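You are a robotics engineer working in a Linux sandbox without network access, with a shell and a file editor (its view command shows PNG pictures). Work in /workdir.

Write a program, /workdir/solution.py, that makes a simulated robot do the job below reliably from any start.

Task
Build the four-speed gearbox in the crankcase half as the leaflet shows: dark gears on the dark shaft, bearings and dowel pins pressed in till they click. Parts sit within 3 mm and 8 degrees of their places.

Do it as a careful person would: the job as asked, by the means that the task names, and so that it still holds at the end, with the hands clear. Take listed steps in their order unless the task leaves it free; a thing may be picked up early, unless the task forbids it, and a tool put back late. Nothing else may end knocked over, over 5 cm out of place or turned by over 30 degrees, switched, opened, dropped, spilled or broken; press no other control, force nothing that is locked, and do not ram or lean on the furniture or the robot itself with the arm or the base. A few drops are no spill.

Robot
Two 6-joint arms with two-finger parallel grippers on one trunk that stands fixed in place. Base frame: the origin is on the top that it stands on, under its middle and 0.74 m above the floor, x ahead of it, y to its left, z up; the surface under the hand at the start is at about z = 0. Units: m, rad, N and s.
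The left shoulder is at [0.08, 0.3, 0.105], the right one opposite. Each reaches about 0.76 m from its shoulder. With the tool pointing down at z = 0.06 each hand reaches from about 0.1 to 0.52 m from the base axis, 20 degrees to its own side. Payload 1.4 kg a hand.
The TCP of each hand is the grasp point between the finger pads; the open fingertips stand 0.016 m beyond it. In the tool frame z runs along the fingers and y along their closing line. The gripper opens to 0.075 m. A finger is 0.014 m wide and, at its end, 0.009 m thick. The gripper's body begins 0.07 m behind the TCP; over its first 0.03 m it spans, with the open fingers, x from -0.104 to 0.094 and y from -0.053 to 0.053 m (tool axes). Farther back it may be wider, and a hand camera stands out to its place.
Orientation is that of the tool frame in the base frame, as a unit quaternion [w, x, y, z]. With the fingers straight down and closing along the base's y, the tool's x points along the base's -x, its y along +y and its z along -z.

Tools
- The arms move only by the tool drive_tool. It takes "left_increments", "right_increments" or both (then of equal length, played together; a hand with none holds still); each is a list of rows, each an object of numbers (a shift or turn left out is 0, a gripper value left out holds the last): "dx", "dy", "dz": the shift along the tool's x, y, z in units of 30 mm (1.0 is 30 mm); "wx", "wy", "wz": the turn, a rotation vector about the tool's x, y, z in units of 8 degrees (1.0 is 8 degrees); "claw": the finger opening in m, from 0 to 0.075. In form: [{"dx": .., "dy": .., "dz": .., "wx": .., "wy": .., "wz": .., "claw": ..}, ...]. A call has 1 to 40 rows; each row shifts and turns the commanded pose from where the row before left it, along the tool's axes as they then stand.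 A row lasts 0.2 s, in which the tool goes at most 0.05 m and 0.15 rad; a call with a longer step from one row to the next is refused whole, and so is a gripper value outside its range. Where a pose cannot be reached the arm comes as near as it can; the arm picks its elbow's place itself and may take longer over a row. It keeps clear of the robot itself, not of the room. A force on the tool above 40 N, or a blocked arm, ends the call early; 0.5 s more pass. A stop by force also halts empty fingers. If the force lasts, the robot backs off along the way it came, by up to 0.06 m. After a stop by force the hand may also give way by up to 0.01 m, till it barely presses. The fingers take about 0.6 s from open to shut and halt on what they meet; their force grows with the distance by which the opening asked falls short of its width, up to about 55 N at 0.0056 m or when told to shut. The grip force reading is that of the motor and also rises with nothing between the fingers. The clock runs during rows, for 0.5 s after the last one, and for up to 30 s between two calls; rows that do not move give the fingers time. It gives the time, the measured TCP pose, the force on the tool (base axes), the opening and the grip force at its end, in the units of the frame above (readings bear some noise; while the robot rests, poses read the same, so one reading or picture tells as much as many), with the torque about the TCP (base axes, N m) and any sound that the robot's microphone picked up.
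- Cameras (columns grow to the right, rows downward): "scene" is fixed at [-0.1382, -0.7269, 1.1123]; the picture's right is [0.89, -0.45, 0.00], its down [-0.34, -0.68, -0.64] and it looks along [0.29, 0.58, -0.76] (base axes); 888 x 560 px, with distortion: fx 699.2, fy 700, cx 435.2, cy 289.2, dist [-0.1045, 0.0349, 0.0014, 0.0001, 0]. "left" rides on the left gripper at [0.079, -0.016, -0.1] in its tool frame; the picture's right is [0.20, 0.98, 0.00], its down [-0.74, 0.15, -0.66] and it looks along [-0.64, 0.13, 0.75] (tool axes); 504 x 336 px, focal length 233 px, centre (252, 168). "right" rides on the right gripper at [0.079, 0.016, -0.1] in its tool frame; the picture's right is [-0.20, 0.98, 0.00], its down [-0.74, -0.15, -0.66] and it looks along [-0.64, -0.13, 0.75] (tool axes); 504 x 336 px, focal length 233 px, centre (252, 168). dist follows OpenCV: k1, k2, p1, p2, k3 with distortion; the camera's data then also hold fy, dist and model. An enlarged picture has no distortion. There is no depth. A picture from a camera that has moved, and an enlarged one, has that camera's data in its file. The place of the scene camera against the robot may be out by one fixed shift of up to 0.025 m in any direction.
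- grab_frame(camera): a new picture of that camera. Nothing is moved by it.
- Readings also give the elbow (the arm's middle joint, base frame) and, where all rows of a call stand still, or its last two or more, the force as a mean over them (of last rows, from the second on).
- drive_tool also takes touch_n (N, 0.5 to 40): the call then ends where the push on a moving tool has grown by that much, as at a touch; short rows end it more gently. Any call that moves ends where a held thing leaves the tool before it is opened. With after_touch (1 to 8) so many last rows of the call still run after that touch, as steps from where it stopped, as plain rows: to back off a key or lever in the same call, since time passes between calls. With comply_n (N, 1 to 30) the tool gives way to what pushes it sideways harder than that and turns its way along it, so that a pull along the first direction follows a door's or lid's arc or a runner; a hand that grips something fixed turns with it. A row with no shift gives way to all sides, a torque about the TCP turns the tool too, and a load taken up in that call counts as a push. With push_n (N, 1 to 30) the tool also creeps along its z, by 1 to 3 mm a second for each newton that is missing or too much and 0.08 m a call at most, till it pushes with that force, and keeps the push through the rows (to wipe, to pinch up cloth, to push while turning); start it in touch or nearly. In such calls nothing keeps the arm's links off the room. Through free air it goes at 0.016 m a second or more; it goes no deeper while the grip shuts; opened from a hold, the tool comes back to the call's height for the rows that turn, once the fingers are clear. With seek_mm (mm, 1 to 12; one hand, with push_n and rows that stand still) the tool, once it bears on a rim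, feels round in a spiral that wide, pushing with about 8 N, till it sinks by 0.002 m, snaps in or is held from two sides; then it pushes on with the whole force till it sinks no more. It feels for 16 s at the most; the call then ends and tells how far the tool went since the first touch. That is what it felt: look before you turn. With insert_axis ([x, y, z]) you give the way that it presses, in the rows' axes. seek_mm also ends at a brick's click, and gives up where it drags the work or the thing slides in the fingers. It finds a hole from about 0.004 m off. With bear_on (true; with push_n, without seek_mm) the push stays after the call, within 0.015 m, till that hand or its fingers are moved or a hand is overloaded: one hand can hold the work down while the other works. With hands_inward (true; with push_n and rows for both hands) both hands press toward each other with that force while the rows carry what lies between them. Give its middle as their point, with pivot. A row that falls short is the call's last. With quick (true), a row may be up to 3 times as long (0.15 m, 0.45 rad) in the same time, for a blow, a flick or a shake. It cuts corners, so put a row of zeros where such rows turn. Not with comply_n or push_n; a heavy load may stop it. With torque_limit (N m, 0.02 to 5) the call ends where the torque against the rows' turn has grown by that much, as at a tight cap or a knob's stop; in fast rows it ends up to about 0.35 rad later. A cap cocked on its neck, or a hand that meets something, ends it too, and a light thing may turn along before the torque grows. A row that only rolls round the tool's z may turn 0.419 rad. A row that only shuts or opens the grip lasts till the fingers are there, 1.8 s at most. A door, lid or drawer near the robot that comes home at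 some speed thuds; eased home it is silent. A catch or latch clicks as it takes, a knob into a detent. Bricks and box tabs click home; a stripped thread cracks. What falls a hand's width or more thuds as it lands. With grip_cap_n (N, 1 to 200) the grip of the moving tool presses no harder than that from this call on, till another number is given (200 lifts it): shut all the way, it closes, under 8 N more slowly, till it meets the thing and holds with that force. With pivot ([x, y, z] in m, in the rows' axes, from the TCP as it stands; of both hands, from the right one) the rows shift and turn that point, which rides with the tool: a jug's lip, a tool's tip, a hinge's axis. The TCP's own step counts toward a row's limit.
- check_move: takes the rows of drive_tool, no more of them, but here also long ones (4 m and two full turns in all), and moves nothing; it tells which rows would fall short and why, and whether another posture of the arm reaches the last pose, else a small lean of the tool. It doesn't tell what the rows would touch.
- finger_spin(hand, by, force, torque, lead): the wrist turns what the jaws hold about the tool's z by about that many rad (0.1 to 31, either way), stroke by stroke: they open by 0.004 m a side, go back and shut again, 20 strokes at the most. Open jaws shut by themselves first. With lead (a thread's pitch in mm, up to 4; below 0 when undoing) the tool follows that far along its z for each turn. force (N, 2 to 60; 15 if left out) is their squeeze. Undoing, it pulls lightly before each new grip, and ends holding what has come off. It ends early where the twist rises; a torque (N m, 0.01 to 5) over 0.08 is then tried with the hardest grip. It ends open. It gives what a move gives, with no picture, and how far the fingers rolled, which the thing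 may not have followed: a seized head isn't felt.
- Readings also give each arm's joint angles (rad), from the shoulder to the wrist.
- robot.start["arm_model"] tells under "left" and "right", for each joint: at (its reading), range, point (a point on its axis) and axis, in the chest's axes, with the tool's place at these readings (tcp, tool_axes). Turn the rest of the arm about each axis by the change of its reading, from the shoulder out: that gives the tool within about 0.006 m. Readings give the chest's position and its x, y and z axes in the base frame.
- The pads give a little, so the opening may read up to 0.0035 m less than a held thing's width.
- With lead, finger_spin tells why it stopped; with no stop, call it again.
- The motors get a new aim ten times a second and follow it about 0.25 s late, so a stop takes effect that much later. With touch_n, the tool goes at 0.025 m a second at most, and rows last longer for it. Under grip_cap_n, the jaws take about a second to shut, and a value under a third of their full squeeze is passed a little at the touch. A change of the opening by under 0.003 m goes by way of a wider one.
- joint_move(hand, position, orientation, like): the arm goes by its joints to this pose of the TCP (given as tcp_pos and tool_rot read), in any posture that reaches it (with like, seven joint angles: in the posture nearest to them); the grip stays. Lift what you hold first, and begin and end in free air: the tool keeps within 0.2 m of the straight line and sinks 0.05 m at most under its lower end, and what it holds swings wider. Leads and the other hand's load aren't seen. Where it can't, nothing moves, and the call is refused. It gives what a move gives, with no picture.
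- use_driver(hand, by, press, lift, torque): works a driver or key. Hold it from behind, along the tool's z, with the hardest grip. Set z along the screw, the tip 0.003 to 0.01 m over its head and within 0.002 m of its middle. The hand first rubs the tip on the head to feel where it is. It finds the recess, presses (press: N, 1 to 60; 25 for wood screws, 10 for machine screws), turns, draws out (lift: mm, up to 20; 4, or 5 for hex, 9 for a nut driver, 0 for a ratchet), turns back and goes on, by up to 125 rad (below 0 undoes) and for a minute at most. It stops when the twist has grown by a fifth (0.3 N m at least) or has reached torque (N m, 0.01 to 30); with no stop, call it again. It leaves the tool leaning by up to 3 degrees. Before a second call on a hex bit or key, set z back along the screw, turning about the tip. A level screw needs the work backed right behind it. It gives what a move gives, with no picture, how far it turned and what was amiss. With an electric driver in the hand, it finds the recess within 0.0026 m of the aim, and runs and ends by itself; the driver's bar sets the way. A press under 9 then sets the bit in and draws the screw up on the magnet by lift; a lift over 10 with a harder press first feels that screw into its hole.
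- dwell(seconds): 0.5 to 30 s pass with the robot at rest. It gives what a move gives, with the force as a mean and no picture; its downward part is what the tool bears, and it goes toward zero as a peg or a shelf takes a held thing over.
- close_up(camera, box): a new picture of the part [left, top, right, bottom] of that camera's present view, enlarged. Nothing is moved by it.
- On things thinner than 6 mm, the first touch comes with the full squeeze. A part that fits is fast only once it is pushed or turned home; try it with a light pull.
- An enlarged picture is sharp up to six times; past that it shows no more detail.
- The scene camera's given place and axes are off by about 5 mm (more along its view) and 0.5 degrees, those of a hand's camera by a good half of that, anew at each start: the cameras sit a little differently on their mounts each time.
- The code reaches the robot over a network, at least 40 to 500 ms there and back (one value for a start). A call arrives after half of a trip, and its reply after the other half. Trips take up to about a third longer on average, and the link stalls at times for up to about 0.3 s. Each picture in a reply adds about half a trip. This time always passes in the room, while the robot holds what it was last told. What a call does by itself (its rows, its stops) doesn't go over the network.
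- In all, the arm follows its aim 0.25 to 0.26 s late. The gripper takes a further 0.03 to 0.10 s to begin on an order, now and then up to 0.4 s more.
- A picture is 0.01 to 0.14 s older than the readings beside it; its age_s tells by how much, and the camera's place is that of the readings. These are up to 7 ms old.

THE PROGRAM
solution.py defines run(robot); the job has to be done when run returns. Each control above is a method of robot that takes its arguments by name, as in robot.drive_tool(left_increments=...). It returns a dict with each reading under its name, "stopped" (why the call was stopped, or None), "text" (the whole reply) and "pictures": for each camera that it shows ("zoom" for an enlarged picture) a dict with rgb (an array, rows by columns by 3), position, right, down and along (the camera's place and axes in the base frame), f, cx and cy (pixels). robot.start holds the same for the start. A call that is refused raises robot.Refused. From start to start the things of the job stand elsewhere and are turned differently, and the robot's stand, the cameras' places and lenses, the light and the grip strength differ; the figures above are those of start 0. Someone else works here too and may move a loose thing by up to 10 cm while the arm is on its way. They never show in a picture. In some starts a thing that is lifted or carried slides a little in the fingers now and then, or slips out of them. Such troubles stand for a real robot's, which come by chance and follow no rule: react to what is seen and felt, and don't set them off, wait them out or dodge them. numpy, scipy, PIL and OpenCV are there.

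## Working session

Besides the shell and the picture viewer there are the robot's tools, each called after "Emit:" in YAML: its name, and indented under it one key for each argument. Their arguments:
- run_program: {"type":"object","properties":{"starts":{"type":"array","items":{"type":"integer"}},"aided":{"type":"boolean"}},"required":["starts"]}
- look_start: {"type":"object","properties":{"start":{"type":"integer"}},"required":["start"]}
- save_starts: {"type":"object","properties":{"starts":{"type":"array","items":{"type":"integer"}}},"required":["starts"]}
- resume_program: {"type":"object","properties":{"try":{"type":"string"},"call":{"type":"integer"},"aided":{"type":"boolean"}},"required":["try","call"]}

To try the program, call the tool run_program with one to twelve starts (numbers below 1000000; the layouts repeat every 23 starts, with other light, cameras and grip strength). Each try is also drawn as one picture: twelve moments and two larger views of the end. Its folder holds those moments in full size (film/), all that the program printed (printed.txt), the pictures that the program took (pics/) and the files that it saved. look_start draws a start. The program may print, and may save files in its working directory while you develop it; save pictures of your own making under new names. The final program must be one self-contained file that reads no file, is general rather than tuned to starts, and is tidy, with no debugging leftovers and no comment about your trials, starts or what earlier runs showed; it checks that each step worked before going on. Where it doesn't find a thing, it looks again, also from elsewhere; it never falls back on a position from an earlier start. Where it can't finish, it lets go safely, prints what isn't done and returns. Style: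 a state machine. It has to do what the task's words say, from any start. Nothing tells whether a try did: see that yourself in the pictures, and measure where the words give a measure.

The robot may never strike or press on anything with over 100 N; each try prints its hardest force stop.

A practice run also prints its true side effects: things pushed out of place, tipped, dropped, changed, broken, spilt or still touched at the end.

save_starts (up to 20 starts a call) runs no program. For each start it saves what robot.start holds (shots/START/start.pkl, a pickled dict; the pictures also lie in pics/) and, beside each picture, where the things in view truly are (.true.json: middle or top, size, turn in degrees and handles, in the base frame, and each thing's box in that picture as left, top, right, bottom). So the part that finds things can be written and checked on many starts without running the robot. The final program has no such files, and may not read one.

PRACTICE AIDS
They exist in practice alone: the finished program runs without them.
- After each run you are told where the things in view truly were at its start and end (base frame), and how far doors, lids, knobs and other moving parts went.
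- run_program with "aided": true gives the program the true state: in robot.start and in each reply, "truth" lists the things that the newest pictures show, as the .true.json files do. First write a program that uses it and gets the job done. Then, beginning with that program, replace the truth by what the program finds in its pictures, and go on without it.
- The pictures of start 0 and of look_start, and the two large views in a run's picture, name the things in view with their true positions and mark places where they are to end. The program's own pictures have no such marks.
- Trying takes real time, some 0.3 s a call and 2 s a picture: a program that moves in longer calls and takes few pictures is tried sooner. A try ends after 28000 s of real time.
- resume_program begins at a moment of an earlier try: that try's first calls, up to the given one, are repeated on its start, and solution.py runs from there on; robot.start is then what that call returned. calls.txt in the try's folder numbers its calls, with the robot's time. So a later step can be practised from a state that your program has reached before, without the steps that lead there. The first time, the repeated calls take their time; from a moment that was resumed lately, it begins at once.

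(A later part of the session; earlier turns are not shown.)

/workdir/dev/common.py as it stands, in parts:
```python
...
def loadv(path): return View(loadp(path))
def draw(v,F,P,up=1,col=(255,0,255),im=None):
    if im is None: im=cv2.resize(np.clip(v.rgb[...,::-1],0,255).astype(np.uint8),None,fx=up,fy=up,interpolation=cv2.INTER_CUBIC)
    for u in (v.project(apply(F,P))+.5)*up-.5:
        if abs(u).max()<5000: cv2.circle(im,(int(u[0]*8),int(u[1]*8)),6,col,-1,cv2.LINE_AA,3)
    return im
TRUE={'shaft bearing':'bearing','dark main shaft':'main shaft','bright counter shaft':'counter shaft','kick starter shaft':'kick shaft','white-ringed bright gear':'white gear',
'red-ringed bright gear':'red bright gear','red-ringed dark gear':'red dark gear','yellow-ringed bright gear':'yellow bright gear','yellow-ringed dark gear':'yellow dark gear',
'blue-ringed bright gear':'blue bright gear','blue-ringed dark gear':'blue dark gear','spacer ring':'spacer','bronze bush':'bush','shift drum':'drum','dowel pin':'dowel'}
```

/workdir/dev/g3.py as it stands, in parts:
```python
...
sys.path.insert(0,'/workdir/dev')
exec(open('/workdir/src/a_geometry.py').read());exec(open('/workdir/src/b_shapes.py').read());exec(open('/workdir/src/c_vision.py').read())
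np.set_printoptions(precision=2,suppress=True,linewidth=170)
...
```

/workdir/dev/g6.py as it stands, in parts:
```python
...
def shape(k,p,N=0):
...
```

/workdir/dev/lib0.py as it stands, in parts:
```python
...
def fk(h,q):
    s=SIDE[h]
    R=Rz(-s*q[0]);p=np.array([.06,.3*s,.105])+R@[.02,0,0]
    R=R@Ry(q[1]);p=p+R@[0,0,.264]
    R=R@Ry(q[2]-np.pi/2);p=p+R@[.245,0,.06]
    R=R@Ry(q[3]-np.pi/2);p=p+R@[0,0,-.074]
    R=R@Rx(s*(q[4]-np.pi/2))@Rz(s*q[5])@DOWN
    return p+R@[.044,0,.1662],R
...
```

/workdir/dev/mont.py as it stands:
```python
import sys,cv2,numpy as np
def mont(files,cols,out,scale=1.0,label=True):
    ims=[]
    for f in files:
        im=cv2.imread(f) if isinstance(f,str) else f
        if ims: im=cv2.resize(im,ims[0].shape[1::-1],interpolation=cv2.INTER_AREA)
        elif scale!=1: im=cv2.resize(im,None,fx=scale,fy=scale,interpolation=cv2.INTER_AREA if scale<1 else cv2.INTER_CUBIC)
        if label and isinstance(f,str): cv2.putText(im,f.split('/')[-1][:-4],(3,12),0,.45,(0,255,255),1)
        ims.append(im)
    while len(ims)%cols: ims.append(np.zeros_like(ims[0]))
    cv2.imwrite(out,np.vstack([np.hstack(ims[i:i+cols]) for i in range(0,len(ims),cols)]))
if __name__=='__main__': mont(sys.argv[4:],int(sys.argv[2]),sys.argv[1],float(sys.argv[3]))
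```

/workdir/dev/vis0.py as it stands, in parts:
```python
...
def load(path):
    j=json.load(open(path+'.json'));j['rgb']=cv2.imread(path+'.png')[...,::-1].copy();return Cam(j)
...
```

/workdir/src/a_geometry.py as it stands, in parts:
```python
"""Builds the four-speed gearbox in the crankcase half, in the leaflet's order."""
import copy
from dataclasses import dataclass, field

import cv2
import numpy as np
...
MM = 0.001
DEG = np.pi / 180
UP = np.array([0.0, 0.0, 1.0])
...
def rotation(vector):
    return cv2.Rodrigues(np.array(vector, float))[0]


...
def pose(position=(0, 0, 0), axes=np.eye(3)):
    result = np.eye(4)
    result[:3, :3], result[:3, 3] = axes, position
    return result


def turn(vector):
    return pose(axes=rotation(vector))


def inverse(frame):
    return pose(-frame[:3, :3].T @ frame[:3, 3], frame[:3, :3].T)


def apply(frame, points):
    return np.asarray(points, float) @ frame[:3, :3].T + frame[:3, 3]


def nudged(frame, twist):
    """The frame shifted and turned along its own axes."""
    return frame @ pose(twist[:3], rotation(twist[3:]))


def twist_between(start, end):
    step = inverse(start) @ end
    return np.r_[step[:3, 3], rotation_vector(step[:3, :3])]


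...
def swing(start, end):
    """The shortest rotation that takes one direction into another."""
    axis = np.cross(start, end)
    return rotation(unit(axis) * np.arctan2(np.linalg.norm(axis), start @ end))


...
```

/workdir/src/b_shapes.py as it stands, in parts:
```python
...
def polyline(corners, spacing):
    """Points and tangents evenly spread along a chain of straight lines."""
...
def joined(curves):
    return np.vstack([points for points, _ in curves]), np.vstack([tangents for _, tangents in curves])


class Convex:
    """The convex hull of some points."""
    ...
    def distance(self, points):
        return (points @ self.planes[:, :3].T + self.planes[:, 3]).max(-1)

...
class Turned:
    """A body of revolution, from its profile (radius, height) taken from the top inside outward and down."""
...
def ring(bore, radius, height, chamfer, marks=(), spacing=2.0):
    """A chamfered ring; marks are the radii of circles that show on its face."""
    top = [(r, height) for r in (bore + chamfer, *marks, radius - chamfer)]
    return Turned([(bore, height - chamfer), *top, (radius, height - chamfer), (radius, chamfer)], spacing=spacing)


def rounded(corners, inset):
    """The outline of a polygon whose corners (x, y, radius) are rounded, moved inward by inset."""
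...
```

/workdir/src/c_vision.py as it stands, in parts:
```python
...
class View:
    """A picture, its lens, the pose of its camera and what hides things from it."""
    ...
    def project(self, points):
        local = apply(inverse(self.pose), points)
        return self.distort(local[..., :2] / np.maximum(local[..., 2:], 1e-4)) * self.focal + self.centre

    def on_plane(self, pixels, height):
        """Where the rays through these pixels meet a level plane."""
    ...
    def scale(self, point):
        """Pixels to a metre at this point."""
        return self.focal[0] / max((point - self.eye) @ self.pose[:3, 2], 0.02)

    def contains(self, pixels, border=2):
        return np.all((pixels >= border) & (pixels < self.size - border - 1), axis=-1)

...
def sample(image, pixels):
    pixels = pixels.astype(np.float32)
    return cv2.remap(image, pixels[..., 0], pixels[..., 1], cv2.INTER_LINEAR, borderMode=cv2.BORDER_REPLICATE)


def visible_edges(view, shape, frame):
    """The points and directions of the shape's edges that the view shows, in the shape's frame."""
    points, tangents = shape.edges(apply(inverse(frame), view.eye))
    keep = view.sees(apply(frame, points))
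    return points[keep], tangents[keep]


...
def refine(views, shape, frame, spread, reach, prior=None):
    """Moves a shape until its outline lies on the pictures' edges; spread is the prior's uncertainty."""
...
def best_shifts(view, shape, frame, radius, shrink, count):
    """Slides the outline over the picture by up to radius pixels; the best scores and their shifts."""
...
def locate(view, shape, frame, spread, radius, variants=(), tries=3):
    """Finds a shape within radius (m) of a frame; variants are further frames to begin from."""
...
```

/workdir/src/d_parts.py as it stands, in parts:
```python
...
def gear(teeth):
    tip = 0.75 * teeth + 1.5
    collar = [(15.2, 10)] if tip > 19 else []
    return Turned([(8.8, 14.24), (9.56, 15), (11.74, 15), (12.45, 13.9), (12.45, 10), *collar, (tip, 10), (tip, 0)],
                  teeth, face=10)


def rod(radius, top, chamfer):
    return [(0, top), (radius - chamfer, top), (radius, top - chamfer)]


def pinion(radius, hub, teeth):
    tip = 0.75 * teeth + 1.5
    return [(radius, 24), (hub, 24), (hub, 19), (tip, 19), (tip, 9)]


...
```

View /workdir/dev/a.png

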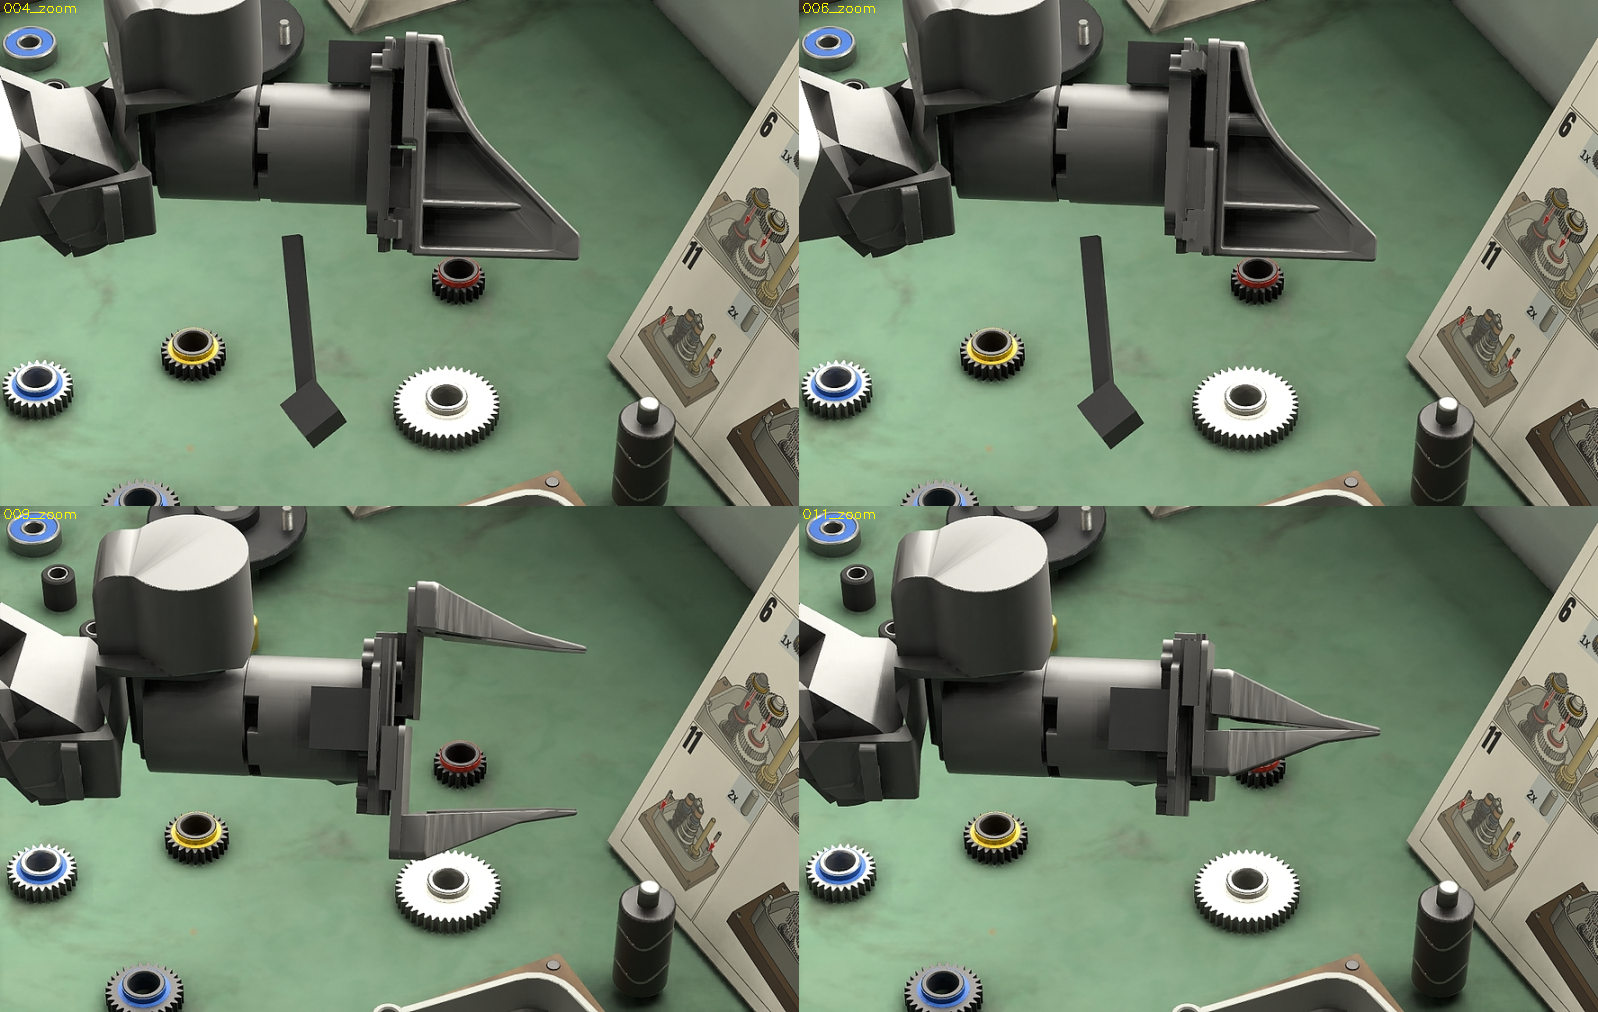

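```bash
cd /workdir && python - <<'E'
import re
s=open('src/a_geometry.py').read()
s=s.replace('''def inverse(frame):
    return pose(-frame[:3, :3].T @ frame[:3, 3], frame[:3, :3].T)


def apply(frame, points):
    return np.asarray(points, float) @ frame[:3, :3].T + frame[:3, 3]
''','''def about(axis, angles):
    """Frames turned about x, y or z (axis 0, 1 or 2), one for each angle."""
    frames = np.tile(np.eye(4), np.shape(angles) + (1, 1))
    i, j = (axis + 1) % 3, (axis + 2) % 3
    frames[..., i, i] = frames[..., j, j] = np.cos(angles)
    frames[..., j, i], frames[..., i, j] = np.sin(angles), -np.sin(angles)
    return frames


def raised(frames, heights):
    """The frames moved straight up, by one height or by one each."""
    return frames + np.multiply.outer(heights, pose(UP) - np.eye(4))


def inverse(frames):
    return np.linalg.inv(frames)


def apply(frames, points):
    points = np.asarray(points, float)
    shift = frames[..., :3, 3] if points.ndim == 1 else frames[..., None, :3, 3]
    return points @ np.swapaxes(frames[..., :3, :3], -1, -2) + shift
''')
s=s.replace('''def turn(vector):
    return pose(axes=rotation(vector))


''','')
s+='''

def upright(frame):
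    """The frame with its z swung into the vertical."""
    return pose(frame[:3, 3], swing(frame[:3, 2], UP) @ frame[:3, :3])


def between(start, end, shares):
    """Frames along the straight way from one frame to another."""
    twist = twist_between(start, end)
    return np.array([nudged(start, share * twist) for share in shares])
'''
s=s.replace("import copy\n","").replace("from dataclasses import dataclass, field\n","from dataclasses import dataclass\nfrom enum import Enum, auto\n")
open('src/a_geometry.py','w').write(s)
s=open('src/d_parts.py').read()
s=s[:s.index('def pinion')]+'''def pinion(radius, hub, teeth, spigot):
    tip = 0.75 * teeth + 1.5
    return [(radius, 24), (hub, 24), (hub, 19), (tip, 19), (tip, 9), (spigot, 9), (spigot, 1)]


@dataclass
class Kind:
    """A kind of part: its shape, and the width and fingertip height at which it is gripped."""
    shape: Turned
    width: float
    grip: float

    def __post_init__(self):
        self.width, self.grip = self.width * MM, self.grip * MM


KINDS = {
    "bearing": Kind(ring(7.7, 16, 9, 0.8, marks=(10.0, 13.7)), 32, 3.3),
    "main shaft": Kind(Turned(rod(8.5, 96, 1.4) + pinion(8.5, 10, 14, 7.4), 14, face=19), 17, 76),
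    "counter shaft": Kind(Turned(rod(8.5, 96, 1.4) + [(8.5, 9), (7.4, 9), (7.4, 1)]), 17, 76),
    "kick shaft": Kind(Turned(rod(7, 109, 1.3) + pinion(7, 10.4, 22, 6), 22, face=19), 14, 85),
    "white bright gear": Kind(gear(40), 59, 2.5),
    "red bright gear": Kind(gear(34), 50, 2.5),
    "red dark gear": Kind(gear(20), 29, 2.5),
    "yellow bright gear": Kind(gear(30), 44, 2.5),
    "yellow dark gear": Kind(gear(24), 35, 2.5),
    "blue bright gear": Kind(gear(26), 38, 2.5),
    "blue dark gear": Kind(gear(28), 41, 2.5),
    "spacer ring": Kind(ring(8.8, 13, 10, 0.8), 26, 2.5),
    "bronze bush": Kind(ring(8.8, 12, 14, 0.8), 24, 3),
    "shift drum": Kind(Turned(rod(6, 81, 1.1) + [(6, 69), (15, 69), (16, 68), (16, 9), (6, 9), (6, 1)]), 32, 52),
    "dowel pin": Kind(Turned(rod(5, 22, 1.2) + [(5, 1.2)], spacing=1.0), 10, 13),
}


class Case:
    """The crankcase half. Its frame lies on the bench under the counter shaft, with y toward the main shaft."""
    FLOOR, SEAT, RIM, WALL = 22.4, 31.4, 47.45, 4.95
    CORNERS = [(-48.95, -75.85, 27), (54.4, -79.4, 27), (79.6, -1.95, 27), (69.2, 85.6, 27), (-49, 94.1, 27)]
    HOLES = {"main": (0, 40.5, SEAT, 16.35, 20.35), "counter": (0, 0, SEAT, 16.35, 20.35),
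             "kick": (0, -47, SEAT, 6.25, 13), "drum": (48, 28.3, SEAT, 6.25, 13),
             "near pin": (-30, 90.3, RIM, 5.15, 9.5), "far pin": (50.1, -67.7, RIM, 5.15, 9.5)}
    BOARD = (14.3, 7, 81.3, 110, 15)
    middle = np.array([12, 7, 40]) * MM
    grain = 1.2 * MM

    def __init__(self):
        outer, inner = rounded(self.CORNERS, 0), rounded(self.CORNERS, self.WALL)
        self.hull = Convex([(x, y, z) for x, y in outer for z in (0, self.RIM - 0.8)])
        self.window = Convex([(x, y, z) for x, y in inner for z in (0, 100)])
        self.collars = [(ring(bore, radius, 3, 0.9, spacing=2.5), np.array([x, y, top - 3]) * MM)
                        for x, y, top, bore, radius in self.HOLES.values()]
        loops = [np.c_[line, np.full(len(line), self.RIM)] * MM for line in (outer, inner)]
        points, tangents = joined([polyline(np.vstack([loop, loop[:1]]), 3 * MM) for loop in loops])
        keep = np.all([np.hypot(*(points - foot)[:, :2].T) > collar.radius for collar, foot in self.collars], 0)
        self.rim = points[keep], tangents[keep]
        self.outline = rounded(self.CORNERS, self.WALL / 2)[np.arange(35) % 7 % 3 == 0]

    def edges(self, eye):
        curves = [self.rim]
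        for collar, foot in self.collars:
            points, tangents = collar.edges(eye - foot)
            keep = points[:, 2] > 1.5 * MM
            points = points + foot
            if foot[2] < self.SEAT * MM:
                keep &= self.through_window(points, eye, 0.0)
            else:
                in_wall = (self.hull.distance(points * [1, 1, 0.5]) < 0) & (self.window.distance(points) > 0)
                keep &= ~in_wall | (np.hypot(*(points - foot)[:, :2].T) < 7 * MM)
            curves.append((points[keep], tangents[keep]))
        return joined(curves)

    def through_window(self, points, eye, margin):
        share = (self.RIM * MM - points[:, 2:]) / np.maximum(eye[2] - points[:, 2:], 1e-6)
        return self.window.distance(points + np.maximum(share, 0) * (eye - points)) < -margin

    def hides(self, points, eye, margin):
        open_to_view = self.through_window(points, eye, margin) & (points[:, 2] > (self.SEAT - 1.5) * MM)
        return self.hull.hides(points, eye, margin) & ~open_to_view

    def spot(self, hole, height):
        return pose(np.array([*self.HOLES[hole][:2], height]) * MM)


CASE = Case()


@dataclass
class Step:
    """One part of the leaflet: the heights of its foot when home and where it first meets its hole or shaft."""
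    kind: str
    hole: str
    home: float
    entry: float
    pressed: bool = False

    @property
    def threaded(self):
        return self.entry > Case.RIM

    @property
    def spot(self):
        return CASE.spot(self.hole, self.home)

    @property
    def depth(self):
        return (self.entry - self.home) * MM


def leaflet_steps():
    floor, top = Case.FLOOR, Case.FLOOR + 96
    steps = [Step("bearing", hole, floor, Case.SEAT, pressed=True) for hole in ("main", "counter")]
    steps += [Step(hole + " shaft", hole, floor, Case.SEAT) for hole in ("main", "counter")]
    steps += [Step("white bright gear", "counter", floor + 9, top), Step("kick shaft", "kick", floor, Case.SEAT)]
    for colour, height in (("red", 24), ("yellow", 39), ("blue", 54)):
        steps += [Step(colour + " dark gear", "main", floor + height, top),
                  Step(colour + " bright gear", "counter", floor + height, top)]
    for kind, height in (("spacer ring", 69), ("bronze bush", 79)):
        steps += [Step(kind, hole, floor + height, top) for hole in ("main", "counter")]
    steps.append(Step("shift drum", "drum", floor, Case.SEAT))
    return steps + [Step("dowel pin", hole, Case.RIM - 10, Case.RIM, pressed=True) for hole in ("near pin", "far pin")]
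'''
open('src/d_parts.py','w').write(s)
E
cat > src/e_arm.py <<'E'
# ---------------------------------------------------------------- the robot

DOWN = about(1, np.pi)
JOINT_LOW = np.array([-2.583, -1.535, 0.035, -1.535, 0.035, -2.059])
JOINT_HIGH = np.array([3.019, 2.059, 3.054, 1.535, 3.106, 2.059])
UPPER_ARM, FOREARM, WRIST, TOOL = 0.264, np.array([0.245, 0, 0.06]), 0.074, np.array([0.044, 0, 0.1662])
WIDEST = 0.075
TIP_BACK, TIP_FRONT, TIP = -5.5 * MM, 5 * MM, 15.3 * MM


def shoulder(side):
    return np.array([0.06, 0.3 * side, 0.105])


def links(side, joints):
    """The frames of the upper arm, the forearm, the wrist and the tool."""
    q = np.moveaxis(joints, -1, 0)
    upper = pose(shoulder(side)) @ about(2, -side * q[0]) @ pose([0.02, 0, 0]) @ about(1, q[1])
    fore = upper @ pose(UPPER_ARM * UP) @ about(1, q[2] - np.pi / 2)
    wrist = fore @ pose(FOREARM) @ about(1, q[3] - np.pi / 2) @ pose(-WRIST * UP)
    return upper, fore, wrist, wrist @ about(0, side * (q[4] - np.pi / 2)) @ about(2, side * q[5]) @ DOWN @ pose(TOOL)


def solve(side, frames):
    """The joint angles for these tool frames; not a number where they are out of reach."""
    x, y, z = np.moveaxis(apply(frames, -TOOL) - shoulder(side), -1, 0)
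    yaw = np.arctan2(y, x)
    hand = about(2, -yaw) @ frames @ DOWN
    pitch = np.arctan2(hand[..., 0, 2], hand[..., 2, 2])
    out, up, reach = np.hypot(x, y) - 0.02 + WRIST * np.sin(pitch), z + WRIST * np.cos(pitch), np.linalg.norm(FOREARM)
    cosine = (out ** 2 + up ** 2 - UPPER_ARM ** 2 - reach ** 2) / (2 * UPPER_ARM * reach)
    bend = np.arccos(np.where(np.abs(cosine) <= 1, cosine, np.nan))
    lift = np.arctan2(out, up) - np.arctan2(reach * np.sin(bend), UPPER_ARM + reach * cosine)
    elbow = bend + np.arctan2(FOREARM[2], FOREARM[0])
    return np.stack([-side * yaw, lift, elbow, pitch + np.pi - lift - elbow,
                     np.pi / 2 - side * np.arcsin(np.clip(hand[..., 1, 2], -1, 1)),
                     side * np.arctan2(hand[..., 1, 0], hand[..., 1, 1])], -1)


def joint_room(joints):
    """How far a posture is from the nearest joint limit or from the stretched elbow."""
    room = np.minimum(joints - JOINT_LOW, JOINT_HIGH - joints).min(-1)
    return np.nan_to_num(np.minimum(room, 0.5 * (joints[..., 2] - 0.45)), nan=-1.0)


class Fingers:
    """The two fingers as the hand camera sees them, in the tool frame."""
    SECTIONS = [(15.3, -5.5, 3.3), (-12, -31, 8), (-45, -75, 22), (-61, -95, 25)]
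    middle = np.zeros(3)
    grain = 0.5 * MM

    def __init__(self, opening):
        self.half = opening / 2 / MM
        self.pieces = [Convex([(x, side * (self.half + y), z) for z, back, thick in pair
                               for x in (back, 5) for y in (0, thick)])
                       for side in (-1, 1) for pair in zip(self.SECTIONS, self.SECTIONS[1:])]

    def edges(self, eye):
        curves = []
        for side in (-1, 1):
            lines = [[(4.7, 3.3, 13.8), (4.7, 8.0, -12), (4.7, 22.1, -45.2)], [(5, 1, 15.3), (5, 2.4, 15.3)]]
            if side * eye[1] < (self.half - 2) * MM:
                lines += [[(3.5, 0, 14.5), (-4.5, 0, 14.5)], [(-9.9, 0, 11.8), (-42, 1.4, -25.2)]]
            if abs(eye[1] - side * self.half * MM) > 2 * MM:
                lines.append([(4.7, 0, 13.8), (4.7, 2.3, -35.2)])
            curves += [polyline((np.array(line) + [0, self.half, 0]) * [MM, side * MM, MM], 1.2 * MM) for line in lines]
        return joined(curves)

    def hides(self, points, eye, margin):
        return np.any([piece.hides(points, eye, margin) for piece in self.pieces], 0)


class Calibration:
    """Learns from things seen with the hand camera how far the arm truly is from its readings."""
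    REST = np.array([0, 0.4, 1.3, 1.4, np.pi / 2, 0])
    SPREAD = np.r_[np.array([0.6, 0.5, 0.5, 2.5, 1.8, 2.5] + [0.5] * 6 + [1.0]) * DEG,
                   np.array([18, 18, 4]) * MM, np.array([0.4, 0.7, 0.4]) * DEG]
    WANDER = np.r_[[0.8 * MM] * 3, [0.25 * DEG] * 3]

    def __init__(self, side):
        self.side, self.values, self.covariance = side, np.zeros(len(self.SPREAD)), np.diag(self.SPREAD ** 2)
        self.sightings = 0

    def offsets(self, joints, values):
        offsets = values[:6] + values[6:12] * np.sin(joints - self.REST)
        offsets[..., 3] += values[12] * np.sin(joints[..., 1:4].sum(-1))
        return offsets

    def stand(self, values):
        return nudged(pose(shoulder(self.side)), values[13:]) @ pose(-shoulder(self.side))

    def tool(self, joints, values=None):
        values = self.values if values is None else values
        return self.stand(values) @ links(self.side, joints + self.offsets(joints, values))[-1]

    def joints(self, frames):
        true = solve(self.side, inverse(self.stand(self.values)) @ frames)
        return true - self.offsets(true - self.offsets(true, self.values), self.values)

    def learn(self, joints, seen, expected, noise):
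        """A Kalman update: the thing with this pose in the tool frame stands at expected."""
        def miss(values):
            return twist_between(expected, self.tool(joints, values) @ seen)
        values = self.values
        for _ in range(2):
            slope = np.stack([(miss(values + 1e-6 * step) - miss(values)) / 1e-6 for step in np.eye(len(values))], 1)
            surprise = miss(values) + slope @ (self.values - values)
            total = slope @ self.covariance @ slope.T + noise + np.diag(self.WANDER ** 2)
            total *= max(1.0, surprise @ np.linalg.solve(total, surprise) / 12)
            gain = self.covariance @ slope.T @ np.linalg.inv(total)
            values = self.values - gain @ surprise
        self.values, self.covariance = values, self.covariance - gain @ slope @ self.covariance
        self.sightings += 1


class Interrupted(Exception):
    """A move ended early."""


class Arm:
    """One arm with its gripper and camera. Frames are in the bench frame, as calibrated so far."""
    DEAD_BAND = np.array([4.5, 16, 9, 10, 9, 7]) * 1e-3
    LEVERS = np.array([0.4, 0.35, 0.35, 0.24, 0.17, 0.05])

    def __init__(self, robot, name):
        self.robot, self.name, self.side = robot, name, 1 if name == "left" else -1
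        self.calibration = Calibration(self.side)
        self.note(robot.start)
        self.aim, self.heading = self.joints, np.zeros(6)
        self.lens = View(robot.start["pictures"][name])
        self.stated_mount = inverse(links(self.side, self.joints)[-1]) @ self.lens.pose
        self.mount = self.stated_mount

    def note(self, reply):
        w, x, y, z = reply[self.name + "_tool_rot"]
        self.joints = solve(self.side, pose(reply[self.name + "_tcp_pos"], Rotation.from_quat([x, y, z, w]).as_matrix()))
        self.opening = reply[self.name + "_gripper_width"]
        self.reply = reply

    @property
    def tool(self):
        return self.calibration.tool(self.joints)

    def joints_for(self, frames):
        return self.calibration.joints(frames)

    def send(self, rows, **options):
        """Plays rows; after a stop or a push the robot aims anew from where it stands."""
        self.note(self.robot.drive_tool(**{self.name + "_increments": rows}, **options))
        if self.reply["stopped"] or "push_n" in options:
            self.aim, self.heading = self.joints, np.zeros(6)
        return self.reply["stopped"]

    def follow(self, path, opening=None, rest=0, free=True, **options):
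        """Drives through joint postures, leading each joint by its friction; free tells that nothing is touched."""
        aims, last = [self.aim], self.joints
        for joints in path:
            self.heading = np.clip(self.heading + (joints - last) * self.LEVERS / (0.3 * MM), -1, 1)
            aims.append(joints + self.DEAD_BAND * self.heading)
            last = joints
        frames = links(self.side, np.array(aims))[-1]
        rows = []
        for start, end in zip(frames, frames[1:]):
            twist = twist_between(start, end)
            count = int(max(np.linalg.norm(twist[:3]) / 0.049, np.linalg.norm(twist[3:]) / 0.148)) + 1
            stations = between(start, end, np.linspace(0, 1, count + 1))
            for here, there in zip(stations, stations[1:]):
                step = twist_between(here, there) / np.repeat([0.03, 8 * DEG], 3)
                rows.append(dict(zip(("dx", "dy", "dz", "wx", "wy", "wz"), map(float, step))))
        rows += [{} for _ in range(rest)]
        if opening is not None:
            rows[0]["claw"] = float(min(opening, WIDEST))
        self.aim = aims[-1]
        for first in range(0, len(rows), 40):
            if self.send(rows[first:first + 40], **options):
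                raise Interrupted(self.reply["stopped"])
        if free:
            self.aim = self.joints + self.DEAD_BAND * self.heading

    def line(self, goal, stride=0.01, **options):
        """Moves the tool straight to a frame."""
        twist = twist_between(self.tool, goal)
        count = int(max(np.linalg.norm(twist[:3]), 0.2 * np.linalg.norm(twist[3:])) / stride) + 1
        path = self.joints_for(between(self.tool, goal, np.arange(1, count + 1) / count))
        if joint_room(path[-1]) < -0.1 or np.isnan(path).any():
            raise Interrupted("out of reach")
        self.follow(np.clip(path, JOINT_LOW + 0.02, JOINT_HIGH - 0.02), **options)

    def miss(self, goal, point):
        return apply(self.tool, point) - apply(goal, point)

    def settle(self, goal, tolerance, point=TIP * UP, tries=6):
        """Nudges the joints till a point of the tool is within tolerance (sideways, up) of where the goal has it."""
        for _ in range(tries):
            miss = self.miss(goal, point)
            if np.hypot(*miss[:2]) < tolerance[0] and abs(miss[2]) < tolerance[1]:
                return True
            self.line(goal, rest=1)
        return False

    def grip(self, opening):
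        self.send([{"claw": float(min(opening, WIDEST))}])

    def look(self, points=None):
        """A picture from the hand camera, enlarged round these points if they are given."""
        self.lens.pose = self.tool @ self.mount
        view = take_picture(self.robot, self.name, self.lens, points)
        self.joints = solve(self.side, view.pose @ inverse(self.stated_mount))
        view.pose, view.blockers = self.tool @ self.mount, [(Fingers(self.opening), self.tool)]
        return view

    def find_fingers(self):
        """Measures where the camera truly sits from the outline of the fingers."""
        for view in (self.lens, self.look()):
            view.pose, view.blockers = self.mount, []
            fit = locate(view, Fingers(self.opening), np.eye(4), [4 * MM] * 3 + [0.3 * DEG] * 3, 8 * MM)
            if fit.quality > 0.55:
                self.mount = inverse(fit.frame) @ self.mount
                return

    def learn(self, views, fit, expected, doubt):
        """Improves the calibration by a fit of a thing known to stand at expected; the views and fit move along."""
        before = self.tool
        noise = np.linalg.inv(fit.information + np.diag([1e3] * 3 + [1.0] * 3)) + np.diag(np.square(doubt))
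        self.calibration.learn(self.joints, inverse(before) @ fit.frame, expected, noise)
        change = self.tool @ inverse(before)
        fit.frame = change @ fit.frame
        for view in views:
            view.pose = change @ view.pose
            view.blockers[0] = (view.blockers[0][0], change @ view.blockers[0][1])


def take_picture(robot, camera, whole, points):
    """The camera's picture, enlarged as far as these points allow; whole is a full view from the same place."""
    if points is not None:
        pixels = np.clip(whole.project(np.asarray(points)), 0, whole.size)
        low, high = pixels.min(0), pixels.max(0)
        share = max(((high - low) / whole.size).max(), 1 / 6)
        if share < 0.9:
            corner = np.clip((low + high - share * whole.size) / 2, 0, (1 - share) * whole.size)
            box = [int(round(value)) for value in (*corner, *(corner + share * whole.size))]
            return View(robot.close_up(camera=camera, box=box)["pictures"]["zoom"])
    return View(robot.grab_frame(camera=camera)["pictures"][camera])
E
sed -i "s/'white gear'/'white bright gear'/; s/'spacer ring':'spacer'/'spacer ring':'spacer ring'/; s/'bronze bush':'bush'/'bronze bush':'bronze bush'/; s/'shift drum':'drum'/'shift drum':'shift drum'/; s/'dowel pin':'dowel'/'dowel pin':'dowel pin'/" dev/common.py
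cat > dev/t2.py <<'E'
from common import *
import lib0
q=np.array([.3,.4,1.3,1.2,1.7,.5])
for s,h in((1,'left'),(-1,'right')):
    F=links(s,q)[-1];print(F[:3,3]-lib0.fk(h,q)[0],solve(s,F)-q)
print(json.load(open('runs/004_start0/pics/030_zoom.json')))
F,par,poses=pickle.load(open('dev/ba3.pkl','rb'));ims=[]
for i,k in enumerate(['028','030','033','035','041','043','046','048','051','053']):
    v=loadv(f'runs/004_start0/pics/{k}_zoom');v.pose=poses[i];v.blockers=[(Fingers(.075),v.pose@inverse(pose([.079,-.0165,-.1005],np.array([[.202,.9794,0],[-.738,.1524,-.657],[-.6433,.1326,.754]]).T)))]
    t=time.time();f=refine([v],CASE,F[i],[.01]*3+[.05]*3,3);print(k,f.quality,f.count,twist_between(F[i],f.frame)*1000,time.time()-t,f.frame[:3,3]*1000)
    ims.append(draw(v,f.frame,visible_edges(v,CASE,f.frame)[0],2))
mont([ims[i] for i in (0,3,4,7)],2,'dev/a.png',.8)
E
python dev/t2.py
```

```text
[0. 0. 0.] [ 0. -0.  0. -0.  0. -0.]
[ 0. -0.  0.] [ 0. -0.  0. -0.  0. -0.]
{'position': [0.2697, 0.1417, 0.2215], 'right': [0.3044, 0.9525, -0.0098], 'down': [0.7194, -0.2231, 0.6578], 'along': [0.6243, -0.2073, -0.7531], 'f': 473.9, 'cx': 265.2, 'cy': 270.8, 'age_s': 0.022}
028 0.7913361353353694 839 [ 0.0574  0.014  -0.0354 -0.0256 -0.5244  0.2207] 0.07543110847473145 [ 0.9603  0.0973 -0.8844]
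030 0.8059261413729112 900 [ 0.0628 -0.0058 -0.0565 -0.3344 -0.5914  0.177 ] 0.06631946563720703 [ 1.211  -0.2962 -0.6915]
033 0.783364957121371 855 [ 0.0781 -0.0104 -0.0815 -0.2782 -1.3717 -0.1743] 0.07069587707519531 [ 2.3181 -2.2178 -3.0681]
035 0.7726841361456064 825 [ 0.0407 -0.0066 -0.05    0.2661 -1.108  -0.059 ] 0.06788349151611328 [ 0.1976 -3.146  -3.216 ]
041 0.7768855406756595 895 [ 0.1007  0.0432 -0.0796  0.3719 -1.1633  0.2062] 0.06619048118591309 [ 0.9675  0.8641 -1.3719]
043 0.7837266110303011 796 [ 0.1142  0.0843 -0.1218  0.5456 -2.1616  0.3546] 0.06162881851196289 [ 0.4932  2.43   -1.8953]
046 0.7905661590105507 918 [ 0.0522  0.0026 -0.0395 -0.0983 -0.2593 -0.0137] 0.0731356143951416 [ 3.715  -1.3864 -2.4547]
048 0.8217063978673015 893 [ 0.0626 -0.0042 -0.0363  0.0441 -0.3216 -0.002 ] 0.06419897079467773 [ 2.7178 -1.342  -1.5524]
051 0.7860925913932996 868 [ 0.0892 -0.0494 -0.0861 -0.3583 -0.985  -0.185 ] 0.06638455390930176 [ 1.9683 -3.1861 -1.9181]
053 0.8257410563999324 892 [ 0.0588  0.0069 -0.0403  0.1318 -0.2026  0.5998] 0.06519174575805664 [0.31   0.3057 0.6379]
```

View /workdir/dev/a.png

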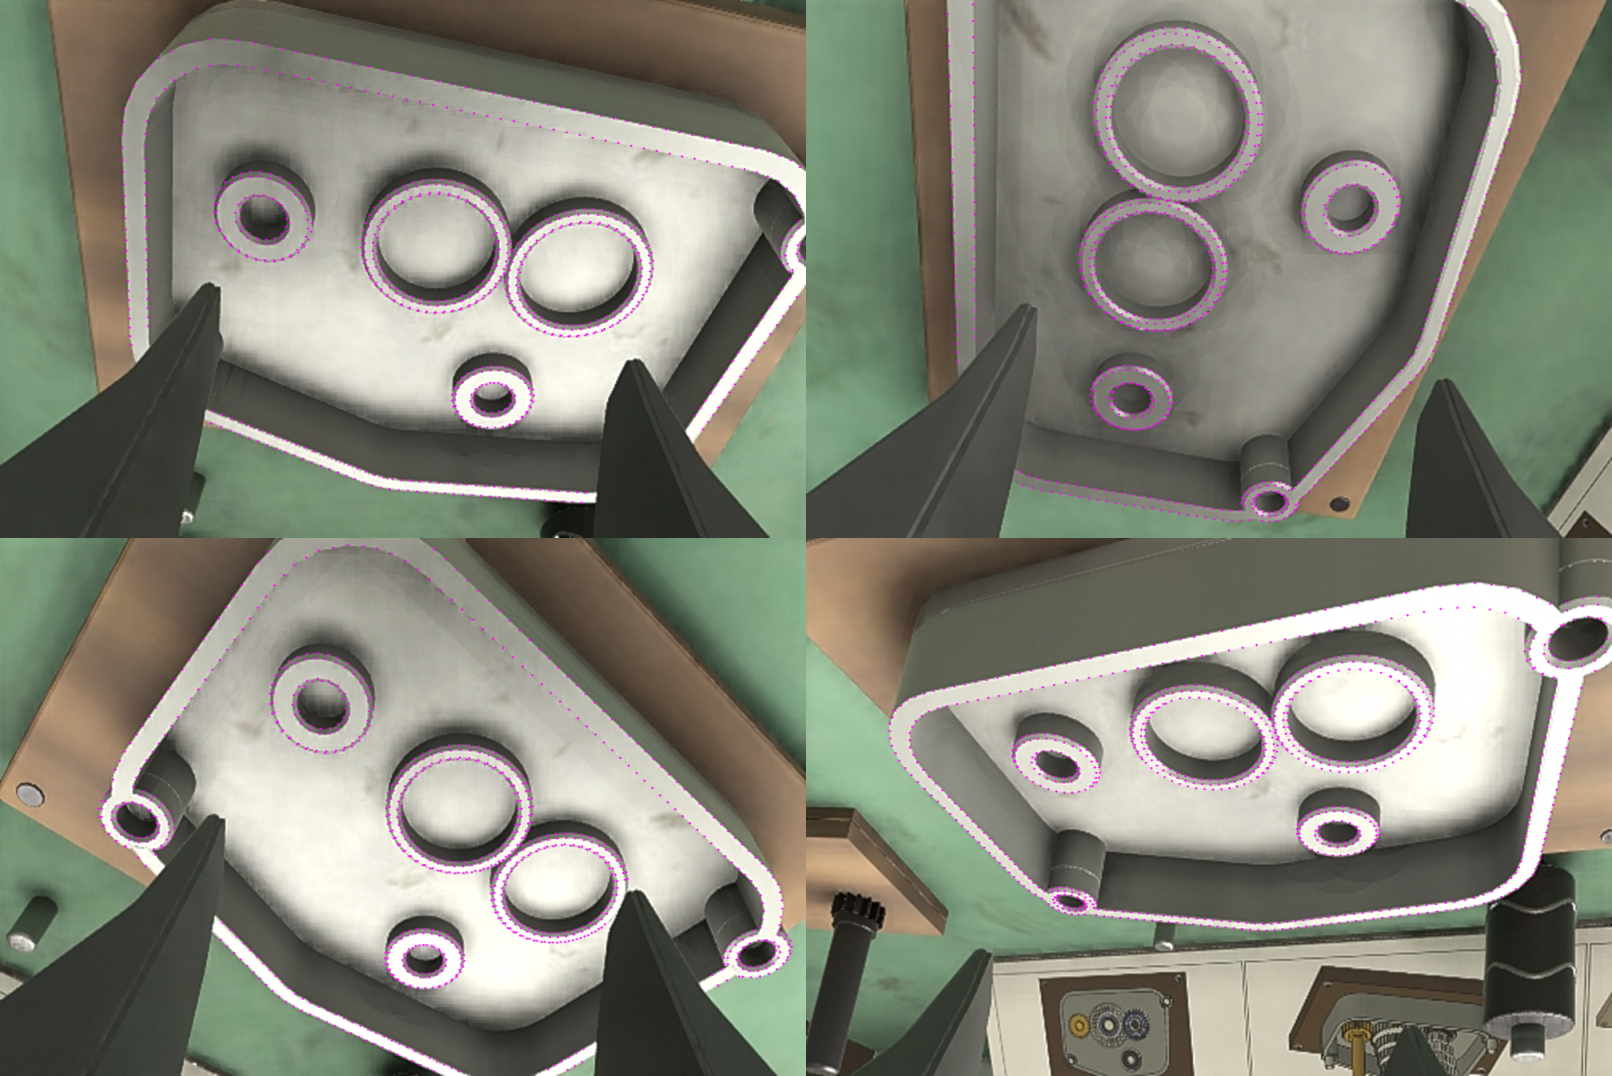

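```bash
cd /workdir && cat > dev/s1.py <<'E'
from common import *
def sweep(view,shape,frames,radius,count):
    found=[]
    for F in frames:
        mid=apply(F,shape.middle)
        if not view.contains(view.project(mid),-20): continue
        sc=view.scale(mid);px=view.project(mid)
        for score,shift in best_shifts(view,shape,F,radius*sc,1,2):
            found.append((score,pose(view.on_plane(px+shift,mid[2])-mid)@F))
    found.sort(key=lambda e:-e[0]);return found[:count]
ims=[];res={}
for i in range(12):
    s=pickle.load(open(f'shots/{i}/start.pkl','rb'));v=View(s['pictures']['scene']);t=time.time()
    fr=[pose([x,y,0])@about(2,a*DEG) for x in (.28,.44) for y in np.arange(-.56,.4,.16) for a in range(-24,25,6)]
    c=sweep(v,CASE,fr,.09,6)
    fits=[refine([v],CASE,F,[.01,.01,.005,.01,.01,.1],2) for _,F in c];f=max(fits,key=lambda f:f.quality);res[i]=f.frame
    print(i,np.array([x[0] for x in c]),np.array([x.quality for x in fits]),f.frame[:3,3]*1000,round(np.degrees(np.arctan2(f.frame[1,0],f.frame[0,0]))),v.eye,round(time.time()-t,1))
    g=np.stack(np.meshgrid(np.arange(.55,-.55,-.002)+f.frame[1,3],np.arange(.85,-.05,-.002)),-1)[...,::-1];P=np.concatenate([g,0*g[...,:1]],-1)
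    px=v.project(P.reshape(-1,3)).reshape(*g.shape);im=sample(v.rgb,px)[...,::-1].astype(np.uint8).copy()
    for x in (.5,.6,.7): cv2.line(im,(0,int((.85-x)/.002)),(550,int((.85-x)/.002)),(255,0,255),1)
    for y in (-.2,0,.2): cv2.line(im,(int((.55-y)/.002),0),(int((.55-y)/.002),450),(255,0,255),1)
    ims.append(im)
mont(ims,4,'dev/a.png',.9);pickle.dump(res,open('dev/cases.pkl','wb'))
E
python dev/s1.py
```

```text
0 [0.51 0.48 0.46 0.41 0.41 0.38] [0.67 0.67 0.59 0.53 0.57 0.66] [379.07 124.04   0.95] 0 [-0.14 -0.73  1.11] 1.8
1 [0.48 0.45 0.41 0.41 0.4  0.36] [0.69 0.69 0.55 0.54 0.69 0.69] [349.41 114.72   1.34] 1 [-0.15 -0.4   0.9 ] 1.9
2 [0.46 0.43 0.41 0.34 0.29 0.28] [0.71 0.61 0.64 0.42 0.44 0.4 ] [ 348.35 -278.86   -0.44] 0 [-0.07  0.38  0.94] 1.8
3 [0.51 0.45 0.45 0.42 0.38 0.37] [0.73 0.73 0.73 0.67 0.72 0.62] [ 371.03 -263.74   -1.81] 0 [-0.07  0.39  0.86] 1.5
4 [0.52 0.44 0.42 0.41 0.38 0.36] [0.71 0.71 0.57 0.55 0.55 0.55] [354.25  97.17   6.01] 0 [-0.01 -0.29  0.92] 1.5
5 [0.52 0.49 0.44 0.42 0.4  0.36] [0.75 0.75 0.66 0.56 0.55 0.75] [354.15 100.24   2.95] 0 [-0.1  -0.35  0.94] 1.5
6 [0.5  0.43 0.43 0.43 0.39 0.38] [0.68 0.53 0.68 0.66 0.67 0.44] [ 387.48 -315.95    3.32] 0 [0.02 0.45 0.85] 1.8
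7 [0.49 0.48 0.43 0.41 0.4  0.39] [0.77 0.77 0.77 0.67 0.59 0.77] [ 370.31 -309.92    3.01] 0 [0.03 0.32 0.99] 2.2
8 [0.45 0.42 0.41 0.36 0.3  0.29] [0.77 0.68 0.59 0.45 0.52 0.44] [ 347.55 -286.76   -1.52] 0 [0.08 0.38 0.91] 1.9
9 [0.51 0.45 0.42 0.42 0.37 0.37] [0.68 0.65 0.67 0.68 0.6  0.67] [376.23 105.84   0.31] 0 [-0.4  -0.69  0.86] 1.6
10 [0.5  0.43 0.42 0.38 0.36 0.36] [0.76 0.76 0.58 0.63 0.54 0.65] [ 351.96 -279.85    0.52] 0 [0.05 0.39 0.99] 1.4
11 [0.44 0.44 0.37 0.37 0.34 0.33] [0.6  0.6  0.55 0.49 0.57 0.47] [ 350.99 -385.16    0.15] 0 [-0.13 -0.32  1.51] 1.4
```

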